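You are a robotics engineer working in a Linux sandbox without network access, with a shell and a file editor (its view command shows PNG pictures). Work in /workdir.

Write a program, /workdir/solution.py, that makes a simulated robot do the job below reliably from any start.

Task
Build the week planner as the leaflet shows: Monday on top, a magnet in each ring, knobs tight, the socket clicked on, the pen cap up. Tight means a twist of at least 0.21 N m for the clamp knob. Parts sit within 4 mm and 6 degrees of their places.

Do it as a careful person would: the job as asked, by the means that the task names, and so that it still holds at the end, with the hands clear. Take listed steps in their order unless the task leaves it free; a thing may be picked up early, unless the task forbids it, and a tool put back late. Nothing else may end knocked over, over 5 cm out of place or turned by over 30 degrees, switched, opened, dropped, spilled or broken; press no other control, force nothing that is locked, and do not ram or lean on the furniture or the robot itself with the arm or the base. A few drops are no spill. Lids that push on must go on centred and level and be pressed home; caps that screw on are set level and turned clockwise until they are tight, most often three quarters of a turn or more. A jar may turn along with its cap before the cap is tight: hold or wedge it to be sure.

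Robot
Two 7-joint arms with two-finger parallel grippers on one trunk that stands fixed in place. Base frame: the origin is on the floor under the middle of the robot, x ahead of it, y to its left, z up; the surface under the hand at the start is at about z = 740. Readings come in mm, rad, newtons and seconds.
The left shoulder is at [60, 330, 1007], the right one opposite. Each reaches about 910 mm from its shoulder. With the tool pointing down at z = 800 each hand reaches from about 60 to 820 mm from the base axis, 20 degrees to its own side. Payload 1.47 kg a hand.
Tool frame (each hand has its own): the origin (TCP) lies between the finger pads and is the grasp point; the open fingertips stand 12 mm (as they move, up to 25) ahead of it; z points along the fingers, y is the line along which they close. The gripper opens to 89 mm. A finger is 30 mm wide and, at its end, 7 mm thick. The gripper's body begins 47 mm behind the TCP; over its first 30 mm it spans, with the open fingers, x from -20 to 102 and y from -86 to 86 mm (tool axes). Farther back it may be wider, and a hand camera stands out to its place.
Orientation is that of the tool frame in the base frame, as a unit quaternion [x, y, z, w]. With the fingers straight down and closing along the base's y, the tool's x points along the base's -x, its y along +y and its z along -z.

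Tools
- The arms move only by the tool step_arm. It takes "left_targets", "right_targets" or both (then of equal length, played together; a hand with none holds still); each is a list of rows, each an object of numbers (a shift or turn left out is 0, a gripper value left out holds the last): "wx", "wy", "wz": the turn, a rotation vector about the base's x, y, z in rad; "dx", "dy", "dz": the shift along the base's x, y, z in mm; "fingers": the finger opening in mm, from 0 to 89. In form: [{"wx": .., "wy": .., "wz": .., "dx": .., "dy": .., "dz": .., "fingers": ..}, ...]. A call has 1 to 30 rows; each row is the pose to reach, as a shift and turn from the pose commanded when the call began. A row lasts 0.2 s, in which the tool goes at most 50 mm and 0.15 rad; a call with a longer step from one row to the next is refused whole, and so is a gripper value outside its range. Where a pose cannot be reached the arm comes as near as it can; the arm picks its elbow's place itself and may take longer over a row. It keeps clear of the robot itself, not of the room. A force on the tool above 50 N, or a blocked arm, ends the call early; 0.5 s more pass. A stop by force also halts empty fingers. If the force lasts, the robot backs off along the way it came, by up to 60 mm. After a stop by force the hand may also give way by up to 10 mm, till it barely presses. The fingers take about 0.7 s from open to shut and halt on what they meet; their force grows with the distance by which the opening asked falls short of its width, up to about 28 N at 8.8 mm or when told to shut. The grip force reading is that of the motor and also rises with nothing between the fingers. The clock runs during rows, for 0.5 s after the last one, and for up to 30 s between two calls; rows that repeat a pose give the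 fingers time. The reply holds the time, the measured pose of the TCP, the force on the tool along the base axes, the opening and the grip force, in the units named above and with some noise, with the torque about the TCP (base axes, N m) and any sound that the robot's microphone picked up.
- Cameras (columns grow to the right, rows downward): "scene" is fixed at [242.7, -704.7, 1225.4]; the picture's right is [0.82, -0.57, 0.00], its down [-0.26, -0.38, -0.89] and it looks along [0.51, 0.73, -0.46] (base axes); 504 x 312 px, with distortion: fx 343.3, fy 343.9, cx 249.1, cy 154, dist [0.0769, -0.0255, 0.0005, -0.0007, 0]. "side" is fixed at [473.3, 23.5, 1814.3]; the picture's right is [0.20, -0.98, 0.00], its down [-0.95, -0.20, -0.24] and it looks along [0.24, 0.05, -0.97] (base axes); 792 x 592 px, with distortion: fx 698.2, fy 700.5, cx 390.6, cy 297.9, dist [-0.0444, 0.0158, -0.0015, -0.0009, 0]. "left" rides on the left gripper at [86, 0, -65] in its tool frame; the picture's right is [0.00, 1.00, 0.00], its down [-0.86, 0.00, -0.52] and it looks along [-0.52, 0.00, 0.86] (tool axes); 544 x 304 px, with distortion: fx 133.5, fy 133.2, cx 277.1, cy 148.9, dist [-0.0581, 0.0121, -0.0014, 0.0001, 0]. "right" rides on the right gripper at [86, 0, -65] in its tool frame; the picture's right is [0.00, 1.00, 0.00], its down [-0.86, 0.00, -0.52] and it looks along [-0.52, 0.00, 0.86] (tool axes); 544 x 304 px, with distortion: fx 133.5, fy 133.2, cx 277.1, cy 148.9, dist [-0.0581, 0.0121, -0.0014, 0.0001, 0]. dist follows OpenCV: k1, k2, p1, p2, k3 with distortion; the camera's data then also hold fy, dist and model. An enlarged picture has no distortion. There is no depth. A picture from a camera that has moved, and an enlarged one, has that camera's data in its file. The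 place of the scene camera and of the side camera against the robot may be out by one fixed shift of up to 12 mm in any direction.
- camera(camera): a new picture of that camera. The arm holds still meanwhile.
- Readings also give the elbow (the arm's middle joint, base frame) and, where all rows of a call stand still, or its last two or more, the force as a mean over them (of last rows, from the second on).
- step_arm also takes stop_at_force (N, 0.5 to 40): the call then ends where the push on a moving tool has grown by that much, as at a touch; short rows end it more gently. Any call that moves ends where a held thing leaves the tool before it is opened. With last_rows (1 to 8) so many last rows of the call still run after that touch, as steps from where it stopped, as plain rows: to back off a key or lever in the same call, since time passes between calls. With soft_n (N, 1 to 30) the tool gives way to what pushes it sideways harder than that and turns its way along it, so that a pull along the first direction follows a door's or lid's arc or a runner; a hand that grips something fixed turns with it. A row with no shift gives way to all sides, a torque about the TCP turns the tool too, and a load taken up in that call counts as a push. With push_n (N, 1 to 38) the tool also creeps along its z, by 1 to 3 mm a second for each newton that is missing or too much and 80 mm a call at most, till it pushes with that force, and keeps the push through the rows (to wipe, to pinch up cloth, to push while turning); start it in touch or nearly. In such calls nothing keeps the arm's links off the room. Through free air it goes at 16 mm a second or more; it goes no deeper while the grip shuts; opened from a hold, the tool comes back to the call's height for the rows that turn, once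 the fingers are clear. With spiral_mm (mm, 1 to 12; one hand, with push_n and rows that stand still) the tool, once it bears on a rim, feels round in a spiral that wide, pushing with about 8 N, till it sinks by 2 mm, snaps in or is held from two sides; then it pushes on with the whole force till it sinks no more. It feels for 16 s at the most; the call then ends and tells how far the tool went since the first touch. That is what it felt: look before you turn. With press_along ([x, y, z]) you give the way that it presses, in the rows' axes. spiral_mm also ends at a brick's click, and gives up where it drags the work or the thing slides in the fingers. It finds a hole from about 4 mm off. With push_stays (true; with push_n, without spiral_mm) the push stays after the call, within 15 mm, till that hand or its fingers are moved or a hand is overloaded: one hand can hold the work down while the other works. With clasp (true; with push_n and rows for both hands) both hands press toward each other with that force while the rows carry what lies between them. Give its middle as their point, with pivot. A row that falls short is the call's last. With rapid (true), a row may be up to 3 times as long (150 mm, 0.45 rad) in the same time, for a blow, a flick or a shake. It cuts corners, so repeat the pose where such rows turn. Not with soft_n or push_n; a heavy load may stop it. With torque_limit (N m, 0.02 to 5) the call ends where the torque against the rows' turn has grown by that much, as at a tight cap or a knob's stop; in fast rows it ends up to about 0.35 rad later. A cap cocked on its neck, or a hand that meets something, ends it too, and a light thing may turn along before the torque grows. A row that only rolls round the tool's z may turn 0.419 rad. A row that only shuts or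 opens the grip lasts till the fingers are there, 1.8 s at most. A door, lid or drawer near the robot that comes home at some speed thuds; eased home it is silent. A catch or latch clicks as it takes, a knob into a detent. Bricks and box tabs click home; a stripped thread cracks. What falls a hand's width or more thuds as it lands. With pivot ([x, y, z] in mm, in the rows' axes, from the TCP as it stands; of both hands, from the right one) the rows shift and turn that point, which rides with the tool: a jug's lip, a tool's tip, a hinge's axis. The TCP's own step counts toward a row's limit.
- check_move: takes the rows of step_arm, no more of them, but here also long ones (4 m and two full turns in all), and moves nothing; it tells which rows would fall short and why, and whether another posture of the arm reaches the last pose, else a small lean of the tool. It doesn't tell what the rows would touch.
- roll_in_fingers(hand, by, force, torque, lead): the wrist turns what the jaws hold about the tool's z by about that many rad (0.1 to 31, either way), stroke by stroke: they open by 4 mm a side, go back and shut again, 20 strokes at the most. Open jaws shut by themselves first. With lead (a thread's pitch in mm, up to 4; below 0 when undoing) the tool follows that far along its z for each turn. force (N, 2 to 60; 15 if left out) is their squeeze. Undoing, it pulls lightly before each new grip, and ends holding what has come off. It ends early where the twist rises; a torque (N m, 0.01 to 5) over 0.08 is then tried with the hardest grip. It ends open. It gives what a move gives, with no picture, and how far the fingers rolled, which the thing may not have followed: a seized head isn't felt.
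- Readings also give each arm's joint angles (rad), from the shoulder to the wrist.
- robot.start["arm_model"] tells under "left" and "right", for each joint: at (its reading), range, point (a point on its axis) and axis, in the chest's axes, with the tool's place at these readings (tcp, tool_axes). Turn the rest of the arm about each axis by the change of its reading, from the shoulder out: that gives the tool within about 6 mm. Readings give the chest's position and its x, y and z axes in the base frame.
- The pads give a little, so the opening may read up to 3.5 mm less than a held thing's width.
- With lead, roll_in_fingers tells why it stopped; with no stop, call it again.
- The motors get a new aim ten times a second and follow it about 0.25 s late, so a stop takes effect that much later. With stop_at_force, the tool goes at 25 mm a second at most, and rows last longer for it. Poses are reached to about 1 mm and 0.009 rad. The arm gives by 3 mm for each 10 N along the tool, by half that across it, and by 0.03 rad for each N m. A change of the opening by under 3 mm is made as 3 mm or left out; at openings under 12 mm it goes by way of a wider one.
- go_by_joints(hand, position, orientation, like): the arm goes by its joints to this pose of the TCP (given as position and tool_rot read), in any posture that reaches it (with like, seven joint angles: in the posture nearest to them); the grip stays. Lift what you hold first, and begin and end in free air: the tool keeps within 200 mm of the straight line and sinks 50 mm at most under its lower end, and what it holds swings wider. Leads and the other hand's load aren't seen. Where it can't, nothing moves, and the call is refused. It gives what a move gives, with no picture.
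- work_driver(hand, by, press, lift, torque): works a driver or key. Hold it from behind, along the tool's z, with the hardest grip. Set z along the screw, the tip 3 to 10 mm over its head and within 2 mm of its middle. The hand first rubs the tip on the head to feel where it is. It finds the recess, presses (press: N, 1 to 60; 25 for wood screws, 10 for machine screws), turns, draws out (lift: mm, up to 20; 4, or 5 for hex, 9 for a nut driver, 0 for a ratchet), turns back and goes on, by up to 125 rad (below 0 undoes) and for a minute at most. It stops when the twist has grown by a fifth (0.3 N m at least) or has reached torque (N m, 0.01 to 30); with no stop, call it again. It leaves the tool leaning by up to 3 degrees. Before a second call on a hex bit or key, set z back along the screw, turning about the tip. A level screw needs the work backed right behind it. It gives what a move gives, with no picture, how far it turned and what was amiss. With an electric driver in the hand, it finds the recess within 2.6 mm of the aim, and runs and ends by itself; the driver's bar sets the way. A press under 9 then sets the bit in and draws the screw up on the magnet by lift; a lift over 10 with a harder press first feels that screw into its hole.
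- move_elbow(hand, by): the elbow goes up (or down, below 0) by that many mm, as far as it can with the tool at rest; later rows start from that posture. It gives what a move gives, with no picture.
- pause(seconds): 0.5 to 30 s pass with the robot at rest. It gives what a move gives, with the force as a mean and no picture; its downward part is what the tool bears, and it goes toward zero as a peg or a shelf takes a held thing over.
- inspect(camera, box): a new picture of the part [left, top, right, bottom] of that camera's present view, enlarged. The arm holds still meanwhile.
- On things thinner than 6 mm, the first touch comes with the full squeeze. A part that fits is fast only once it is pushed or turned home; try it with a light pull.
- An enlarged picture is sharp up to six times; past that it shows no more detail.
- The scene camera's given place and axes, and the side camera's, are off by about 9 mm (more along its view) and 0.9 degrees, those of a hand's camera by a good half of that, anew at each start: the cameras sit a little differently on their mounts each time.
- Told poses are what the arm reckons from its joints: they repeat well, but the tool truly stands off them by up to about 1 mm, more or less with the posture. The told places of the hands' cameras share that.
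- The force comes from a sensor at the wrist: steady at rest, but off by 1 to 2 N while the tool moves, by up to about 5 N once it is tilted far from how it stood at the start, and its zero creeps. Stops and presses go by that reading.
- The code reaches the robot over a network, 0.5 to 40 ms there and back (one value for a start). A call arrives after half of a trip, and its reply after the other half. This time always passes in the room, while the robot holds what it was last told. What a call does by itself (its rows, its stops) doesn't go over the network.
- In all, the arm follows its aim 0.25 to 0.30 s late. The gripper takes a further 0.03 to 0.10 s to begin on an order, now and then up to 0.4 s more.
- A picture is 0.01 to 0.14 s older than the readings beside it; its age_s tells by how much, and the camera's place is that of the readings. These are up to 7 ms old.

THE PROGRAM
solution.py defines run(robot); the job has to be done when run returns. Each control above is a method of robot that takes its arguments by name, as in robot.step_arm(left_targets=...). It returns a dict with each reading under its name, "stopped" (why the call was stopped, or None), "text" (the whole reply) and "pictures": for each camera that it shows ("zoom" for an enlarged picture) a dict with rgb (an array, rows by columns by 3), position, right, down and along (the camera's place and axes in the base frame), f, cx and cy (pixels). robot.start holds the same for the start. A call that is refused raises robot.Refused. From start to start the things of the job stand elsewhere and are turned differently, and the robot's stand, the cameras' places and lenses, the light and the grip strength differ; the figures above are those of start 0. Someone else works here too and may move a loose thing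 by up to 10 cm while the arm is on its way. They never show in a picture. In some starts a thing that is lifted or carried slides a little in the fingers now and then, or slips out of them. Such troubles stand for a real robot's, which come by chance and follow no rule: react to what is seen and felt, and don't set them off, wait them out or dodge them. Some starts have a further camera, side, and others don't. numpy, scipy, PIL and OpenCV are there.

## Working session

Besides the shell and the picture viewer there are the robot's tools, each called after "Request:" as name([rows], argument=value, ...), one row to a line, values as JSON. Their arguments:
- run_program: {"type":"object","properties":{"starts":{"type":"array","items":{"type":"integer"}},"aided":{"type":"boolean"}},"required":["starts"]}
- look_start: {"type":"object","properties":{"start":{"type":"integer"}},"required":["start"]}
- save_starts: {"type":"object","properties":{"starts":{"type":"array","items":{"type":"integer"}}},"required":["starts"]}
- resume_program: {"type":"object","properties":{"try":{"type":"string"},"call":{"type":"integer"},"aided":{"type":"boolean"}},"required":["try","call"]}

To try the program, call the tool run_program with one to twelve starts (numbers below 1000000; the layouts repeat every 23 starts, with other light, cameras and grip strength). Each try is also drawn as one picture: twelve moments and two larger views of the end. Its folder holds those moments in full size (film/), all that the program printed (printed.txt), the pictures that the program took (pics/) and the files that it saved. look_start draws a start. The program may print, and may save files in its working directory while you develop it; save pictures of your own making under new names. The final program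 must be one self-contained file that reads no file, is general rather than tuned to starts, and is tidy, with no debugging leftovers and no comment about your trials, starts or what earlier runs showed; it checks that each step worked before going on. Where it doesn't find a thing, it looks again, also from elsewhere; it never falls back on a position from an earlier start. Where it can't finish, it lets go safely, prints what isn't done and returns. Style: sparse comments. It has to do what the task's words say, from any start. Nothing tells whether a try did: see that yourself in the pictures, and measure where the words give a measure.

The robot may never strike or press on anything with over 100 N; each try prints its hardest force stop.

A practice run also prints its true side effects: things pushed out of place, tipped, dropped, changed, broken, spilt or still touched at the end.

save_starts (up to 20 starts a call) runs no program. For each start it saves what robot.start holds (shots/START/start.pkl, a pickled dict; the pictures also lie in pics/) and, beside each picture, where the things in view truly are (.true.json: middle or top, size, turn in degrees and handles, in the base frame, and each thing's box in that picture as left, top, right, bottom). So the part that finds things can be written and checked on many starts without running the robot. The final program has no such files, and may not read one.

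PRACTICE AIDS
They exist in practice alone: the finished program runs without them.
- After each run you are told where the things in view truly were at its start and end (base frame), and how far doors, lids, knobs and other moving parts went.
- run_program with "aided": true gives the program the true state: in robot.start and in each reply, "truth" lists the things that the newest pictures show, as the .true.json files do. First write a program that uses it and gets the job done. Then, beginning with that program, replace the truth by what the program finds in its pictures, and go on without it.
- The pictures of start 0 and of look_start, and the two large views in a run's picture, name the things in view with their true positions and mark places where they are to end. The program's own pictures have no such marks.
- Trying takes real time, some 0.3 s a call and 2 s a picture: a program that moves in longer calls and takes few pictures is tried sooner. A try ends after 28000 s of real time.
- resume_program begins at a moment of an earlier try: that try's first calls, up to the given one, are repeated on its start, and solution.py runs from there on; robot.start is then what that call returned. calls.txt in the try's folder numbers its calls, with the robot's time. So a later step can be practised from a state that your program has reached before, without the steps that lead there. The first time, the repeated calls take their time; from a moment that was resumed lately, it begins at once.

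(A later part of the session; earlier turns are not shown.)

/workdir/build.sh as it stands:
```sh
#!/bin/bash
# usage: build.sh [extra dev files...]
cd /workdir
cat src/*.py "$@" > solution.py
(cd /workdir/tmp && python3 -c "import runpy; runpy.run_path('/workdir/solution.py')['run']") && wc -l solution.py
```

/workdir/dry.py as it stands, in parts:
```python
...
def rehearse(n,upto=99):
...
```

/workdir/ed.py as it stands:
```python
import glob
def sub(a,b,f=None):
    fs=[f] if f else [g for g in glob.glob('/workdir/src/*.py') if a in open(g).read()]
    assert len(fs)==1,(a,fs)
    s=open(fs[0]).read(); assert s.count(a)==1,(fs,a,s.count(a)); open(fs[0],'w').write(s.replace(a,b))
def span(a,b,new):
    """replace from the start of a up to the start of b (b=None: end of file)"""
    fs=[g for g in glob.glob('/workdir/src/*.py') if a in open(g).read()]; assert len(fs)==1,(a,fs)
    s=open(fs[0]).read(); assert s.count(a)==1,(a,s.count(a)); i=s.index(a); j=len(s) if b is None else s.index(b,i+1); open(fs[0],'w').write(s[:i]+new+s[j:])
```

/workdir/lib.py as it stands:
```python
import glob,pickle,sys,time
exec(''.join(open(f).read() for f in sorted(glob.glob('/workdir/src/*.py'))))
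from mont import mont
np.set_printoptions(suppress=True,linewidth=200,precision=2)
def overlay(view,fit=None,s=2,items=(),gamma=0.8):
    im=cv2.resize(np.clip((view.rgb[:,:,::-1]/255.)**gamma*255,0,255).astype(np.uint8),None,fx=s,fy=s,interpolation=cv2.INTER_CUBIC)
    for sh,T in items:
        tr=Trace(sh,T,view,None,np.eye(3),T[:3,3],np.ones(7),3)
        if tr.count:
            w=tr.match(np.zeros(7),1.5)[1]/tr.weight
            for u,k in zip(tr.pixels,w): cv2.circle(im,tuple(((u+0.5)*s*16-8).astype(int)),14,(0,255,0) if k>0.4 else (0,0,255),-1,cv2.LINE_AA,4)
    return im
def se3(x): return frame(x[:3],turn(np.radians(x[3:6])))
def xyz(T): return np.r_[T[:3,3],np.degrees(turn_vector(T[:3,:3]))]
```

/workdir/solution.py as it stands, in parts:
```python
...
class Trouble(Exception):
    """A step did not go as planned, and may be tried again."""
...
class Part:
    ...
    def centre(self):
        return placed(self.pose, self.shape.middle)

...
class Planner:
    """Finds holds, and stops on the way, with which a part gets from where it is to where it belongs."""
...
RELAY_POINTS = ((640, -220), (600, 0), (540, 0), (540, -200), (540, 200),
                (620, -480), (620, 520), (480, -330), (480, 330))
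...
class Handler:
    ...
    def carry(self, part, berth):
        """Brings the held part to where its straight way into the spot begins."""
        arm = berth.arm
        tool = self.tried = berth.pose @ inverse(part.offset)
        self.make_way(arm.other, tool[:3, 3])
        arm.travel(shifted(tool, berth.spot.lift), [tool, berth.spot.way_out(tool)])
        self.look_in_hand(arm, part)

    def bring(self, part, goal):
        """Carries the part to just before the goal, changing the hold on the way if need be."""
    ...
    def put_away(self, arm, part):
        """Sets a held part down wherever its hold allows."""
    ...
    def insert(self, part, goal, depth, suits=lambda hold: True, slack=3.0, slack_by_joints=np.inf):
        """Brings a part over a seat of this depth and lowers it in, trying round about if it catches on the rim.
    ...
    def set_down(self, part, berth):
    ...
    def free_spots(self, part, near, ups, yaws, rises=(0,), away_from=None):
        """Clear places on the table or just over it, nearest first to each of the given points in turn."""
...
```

View /workdir/tmp/m1.png

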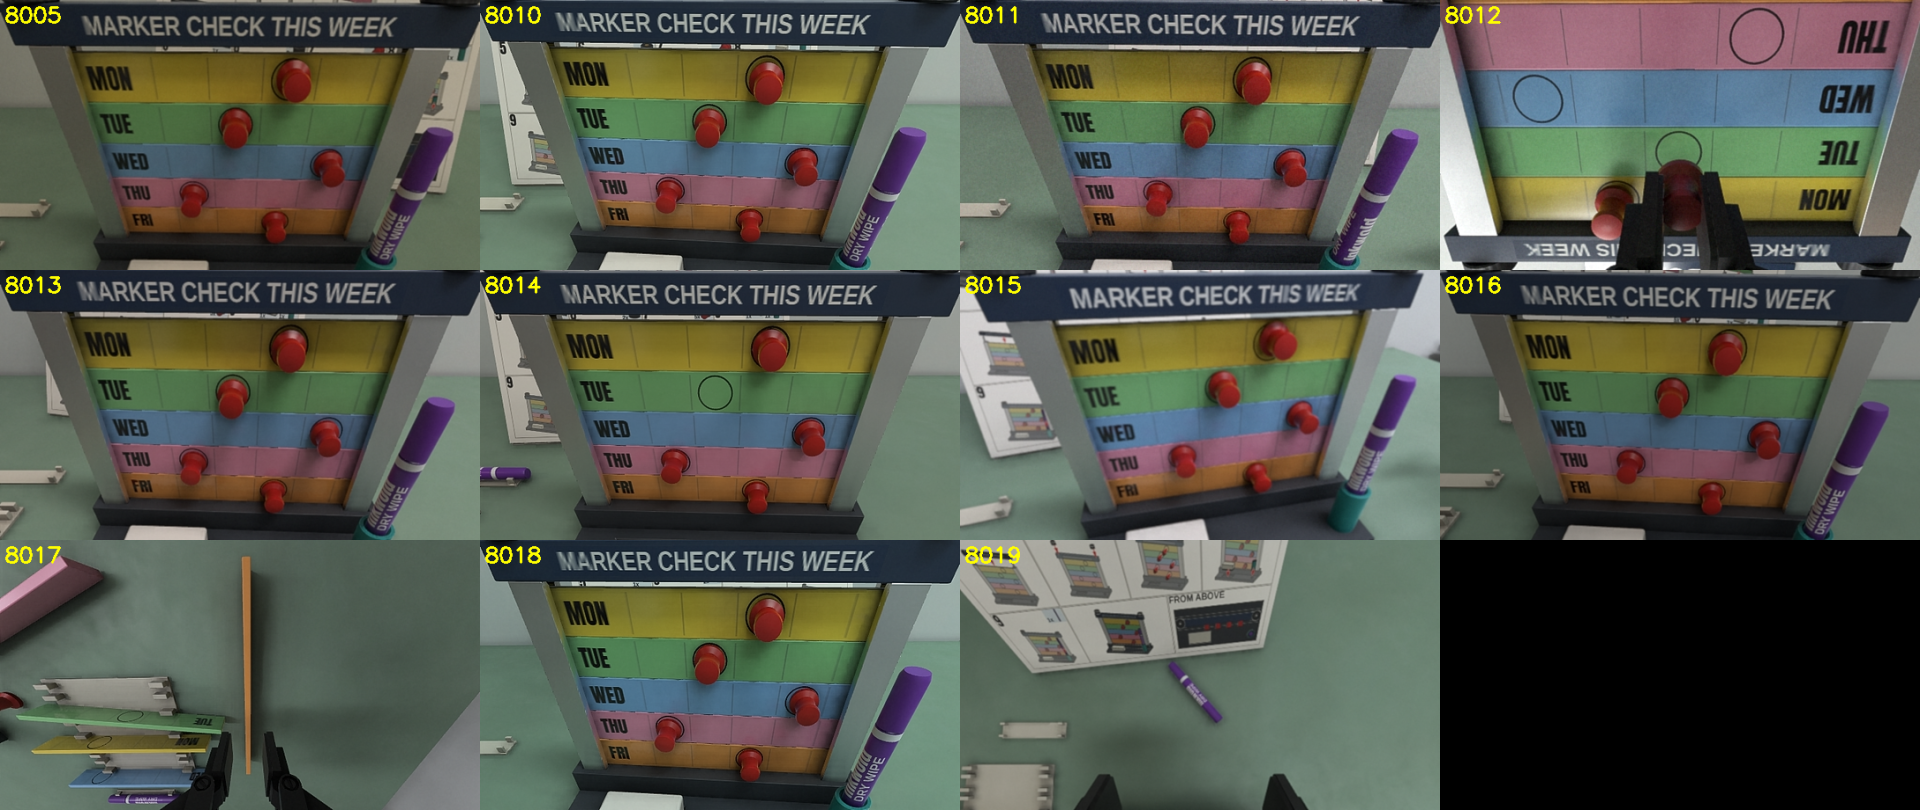

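View /workdir/tmp/m2.png

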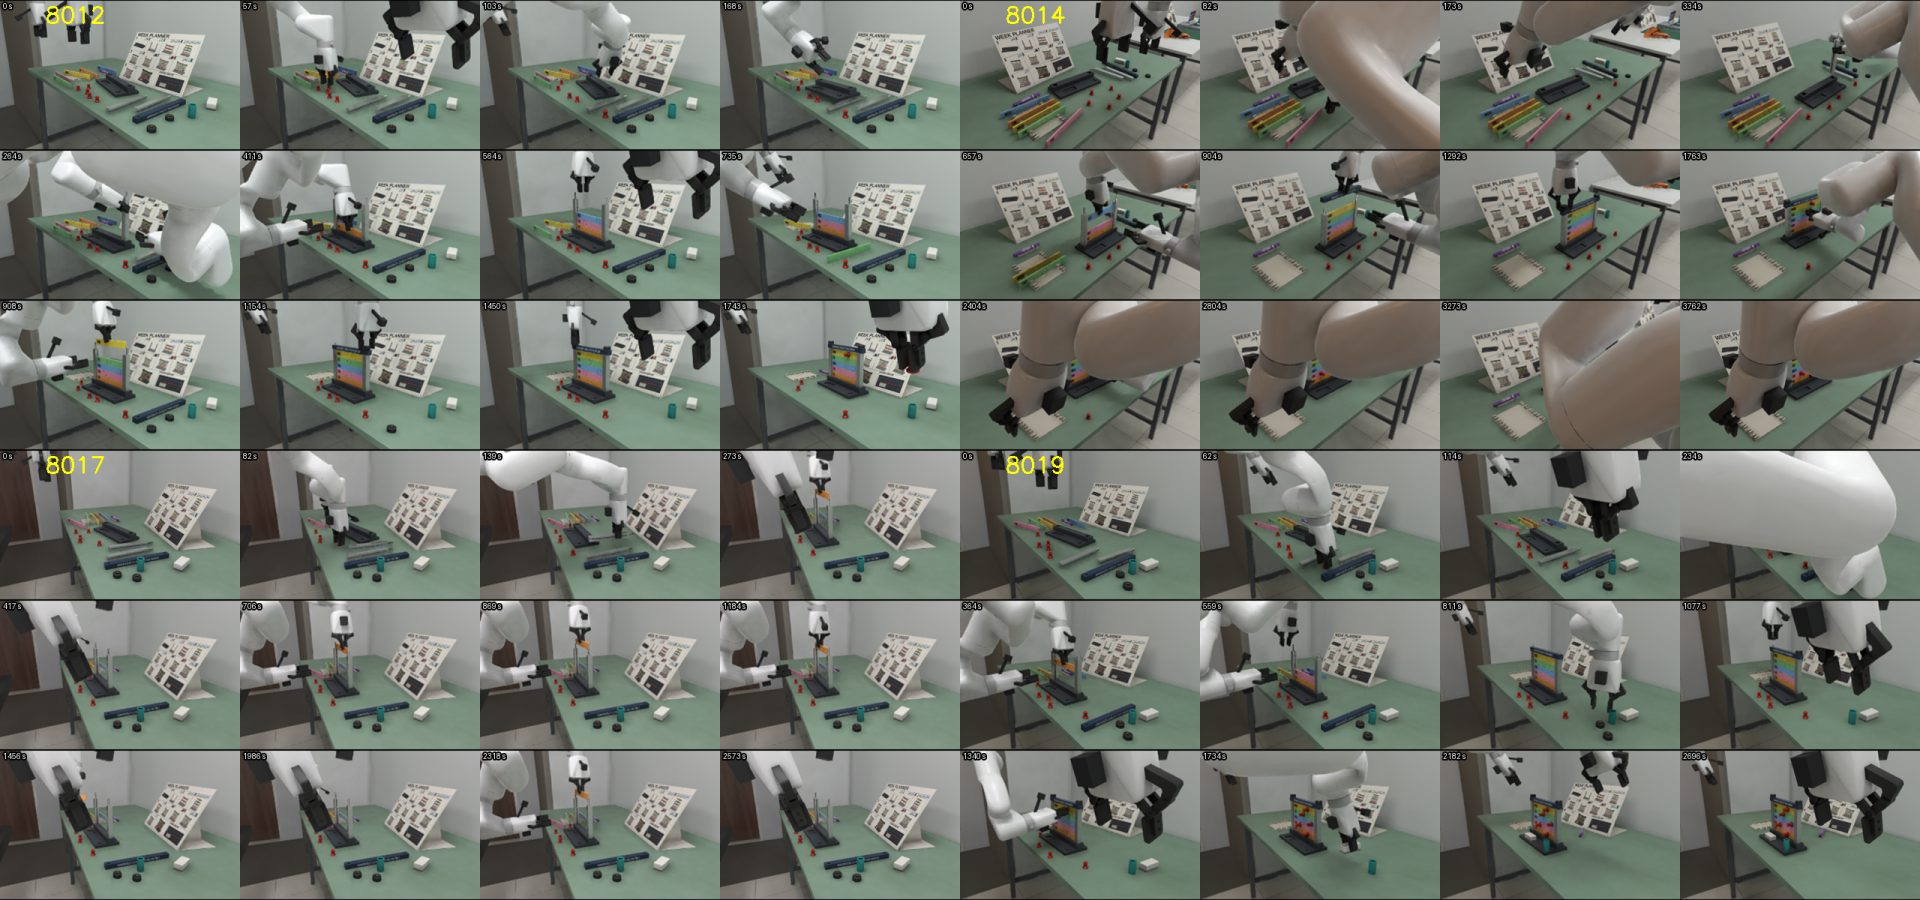

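```bash
cd /workdir && grep -n -A2 "^class .*\(Trouble\|Exception\)" src/*.py | cut -c1-150; grep -n "def travel" -A62 src/e_motion.py | cut -d- -f2-; grep -n "def free_spots" -A16 src/h_handling.py | cut -d- -f2-; grep -n "^RELAY_POINTS" -A2 src/*.py; tail -22 runs/084_start8012/calls.txt | tr '\n' '|'
```

```text
src/b_arm.py:5:class Trouble(Exception):
src/b_arm.py-6-    """A step did not go as planned, and may be tried again."""
src/b_arm.py-7-
--
src/b_arm.py:9:class Snag(Trouble):
src/b_arm.py-10-    """An arm was stopped by something in its way."""
src/b_arm.py-11-
--
src/b_arm.py:13:class DeadEnd(Exception):
src/b_arm.py-14-    """A step has failed for good."""
src/b_arm.py-15-
235:    def travel(self, T, *arguments, **options):
        if not self.reach(T, *arguments, **options):
            raise Trouble(f'the {self.hand} arm has no way to {T[:3, 3].round()}')

    def reach(self, T, then=(), like=None, opening=None, avoid=()):
        """Goes to T through free air, in a posture fit for the straight moves that follow; tells whether it could."""
        if opening is not None and opening < self.width and self.hand_boxes().at(T).clearance(self.obstacles()) < 10:
            self.grip(opening)
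        if self.hand_boxes().at(T).clearance(self.obstacles()) < 0:
            return False
        goals, costs = self.postures([T, *then], Boxes.join([self.obstacles(), *avoid]))
        goals = goals[np.argsort(costs + effort(goals, self.joints if like is None else like))]
        routes, move = ((self.low_route, self.route), self.glide) if self.load else ((self.route,), self.swing)
        for route, goal in itertools.product(routes, goals[::1 + len(goals) // 4]):
            path = route(goal)
            if path is not None and move(path, T):
                self.rows([T], opening)
                return True
        return False

    def swing(self, path, T):
        """Runs through the postures in hops; tells whether the robot took them all."""
        hops = [q for a, b in zip(path, path[1:])
                for q in np.linspace(a, b, 2 + int(np.max(np.abs(b - a) * JOINT_WEIGHTS) / 0.8))[1:]]
        return all(map(self.hop, hops, [*self.chain.forward(hops)[0][:-1], T]))

    def glide(self, path, T):
        """Carries a load gently: the tool follows the path in rows, and hops only set the posture right."""
        way = np.vstack([joint_line(a, b, 0.01) for a, b in zip(path, path[1:])])
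        poses = self.chain.forward(way)[0]
        paces = np.cumsum([0] + [max(np.divide(gap(A, B), PACE)) for A, B in zip(poses, poses[1:])])
        marks = np.searchsorted(paces, np.linspace(0, paces[-1], 2 + int(paces[-1]))[1:-1])
        way, poses = np.vstack([way[marks], path[-1]]), [*poses[marks], T]
        obstacles = self.obstacles()
        while poses:
            trail = self.chain.follow([self.joints], poses[:30])[0][0]
            near = np.max(np.abs(trail - way[:30]) * JOINT_WEIGHTS, 1) < 0.25
            safe = ((self.chain.agility(trail) > 0.07) & (self.chain.margins(trail) > 0)
                    & (self.link_room(trail, obstacles) > 5))
            count = int(np.cumprod(near & safe).sum())
            if count and self.rows(poses[:count]):
                raise Snag(f'the {self.hand} arm was stopped on its way')
            count = count or min(2, len(poses))
            if not self.hop(way[count - 1], poses[count - 1]):
                return False
            way, poses = way[count:], poses[count:]
        return True

    def hop(self, q, T):
        try:
            reply = self.room.call('go_by_joints', hand=self.hand, position=T[:3, 3].tolist(), like=q.tolist(),
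                                   orientation=Rotation.from_matrix(T[:3, :3]).as_quat().tolist())
        except Trouble:
            return False
        self.aim = self.pose if reply['stopped'] else T
        if reply['stopped']:
            raise Snag(f'the {self.hand} arm was stopped on its way')
        return True

    def rows(self, poses, opening=None, **options):
        rows = []
        for T in poses:
            shift, twist = (T - self.aim)[:3, 3].round(1), turn_vector(T[:3, :3] @ self.aim[:3, :3].T).round(3)
583:    def free_spots(self, part, near, ups, yaws, rises=(0,), away_from=None):
        """Clear places on the table or just over it, nearest first to each of the given points in turn."""
        taken = Boxes.join([self.room.clutter([part]), self.reserved, away_from or self.reserved])
        grid = np.array([(x, y) for x in np.arange(self.edge + 40, 800, 20) for y in range(-560, 580, 20)])
        for up, rise, yaw, point in itertools.product(ups, rises, yaws, near):
            for x, y in grid[np.argsort(np.linalg.norm(grid - point, axis=1))[:250]]:
                T = part.kind.resting(up, x, y, yaw)
                if self.on_table(part, T) and part.shape.boxes.at(T).clearance(taken) > 27:
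                    poses = [shifted(T, rise * Z) @ spin for spin in part.kind.spins]
                    yield Spot(poses, (30 if part.kind.round else 45) * Z)
                    break

    def on_table(self, part, T):
        x, y, _ = placed(T, part.shape.corners).T
        return x.min() > self.edge + 22 and y.min() > WORK_AREA[0] and y.max() < WORK_AREA[1]

    def here(self, part):
src/h_handling.py:12:RELAY_POINTS = ((640, -220), (600, 0), (540, 0), (540, -200), (540, 200),
src/h_handling.py-13-                (620, -480), (620, 520), (480, -330), (480, 330))
src/h_handling.py-14-
1124 1714.1 s step_arm|1125 1714.9 s step_arm|1126 1715.7 s step_arm|1127 1716.5 s step_arm|1128 1717.2 s step_arm|1129 1718.0 s step_arm|1130 1718.8 s step_arm|1131 1720.4 s step_arm|1132 1721.2 s step_arm|1133 1721.9 s step_arm|1134 1722.7 s step_arm|1135 1724.3 s step_arm|1136 1725.2 s step_arm|1137 1729.4 s go_by_joints|1138 1731.0 s step_arm|1139 1733.1 s step_arm|1140 1734.3 s go_by_joints|1141 1736.5 s step_arm|1142 1737.6 s go_by_joints|1143 1741.8 s step_arm|1144 1742.6 s go_by_joints|1145 1743.4 s step_arm|
```

```bash
cd /workdir && cat > tmp/e1.py <<'E'
from ed import sub
sub('''class DeadEnd(Exception):
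''','''class NoWay(Trouble):
    """No free route leads an arm to where it is wanted."""


class DeadEnd(Exception):
''')
sub("raise Trouble(f'the {self.hand} arm has no way to","raise NoWay(f'the {self.hand} arm has no way to")
sub('''        planner, kind = Planner(self.room, part), part.kind
        for rise in (0, 5, 12, 24):
''','''        planner, kind, misses = Planner(self.room, part), part.kind, itertools.count()
        for rise in (0, 5, 12, 24):
''')
sub('''                    if berth:
                        self.carry(part, berth)
                        return self.set_down(part, berth)
''','''                    if berth:
                        try:
                            self.carry(part, berth)
                        except NoWay:
                            if next(misses) == len(RELAY_POINTS):
                                raise
                            break
                        return self.set_down(part, berth)
''')
E
python3 -c "import sys; sys.path.insert(0,'.'); exec(open('tmp/e1.py').read())"; awk 'length>120' src/*.py
cat > t84.py <<'E'
from dry import *
import lib
for blocked in (0,3,99):
    job=rehearse(8,1); m=job.magnets[3]
    b=job.bring(m,next(job.free_spots(m,[(540,-200)],m.kind.ups[:1],(0,)))); arm=b.arm; real=arm.reach; n=[0]
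    def reach(*a,**k):
        n[0]+=1
        return n[0]>blocked and real(*a,**k)
    arm.reach=reach
    try: job.put_away(arm,m); print(blocked,'put down at',m.centre.round(),'carrier',m.carrier,'routes',n[0])
    except Trouble as e: print(blocked,'gave up after',n[0],type(e).__name__)
E
export OMP_NUM_THREADS=1 OPENBLAS_NUM_THREADS=1; (timeout 150 python3 t84.py 2>&1 | tail -5 | cut -c1-200) & (timeout 170 python3 dry.py 8 2>&1 | tail -2 | cut -c1-200); wait; ./build.sh; diff solution.py bak/solution_084.py
```

```text
0 put down at [ 547. -220.  751.] carrier None routes 1
3 put down at [587.   0. 751.] carrier None routes 4
99 gave up after 10 NoWay
8 [732.  28.] 1:3 2:2 11:2 20:2 528 86s
2542 solution.py
216,219d215
< class NoWay(Trouble):
<     """No free route leads an arm to where it is wanted."""
< 
< 
1095c1091
<             raise NoWay(f'the {self.hand} arm has no way to {T[:3, 3].round()}')
---
>             raise Trouble(f'the {self.hand} arm has no way to {T[:3, 3].round()}')
1931c1927
<         planner, kind, misses = Planner(self.room, part), part.kind, itertools.count()
---
>         planner, kind = Planner(self.room, part), part.kind
1937,1942c1933
<                         try:
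<                             self.carry(part, berth)
<                         except NoWay:
<                             if next(misses) == len(RELAY_POINTS):
<                                 raise
<                             break
---
>                         self.carry(part, berth)
```

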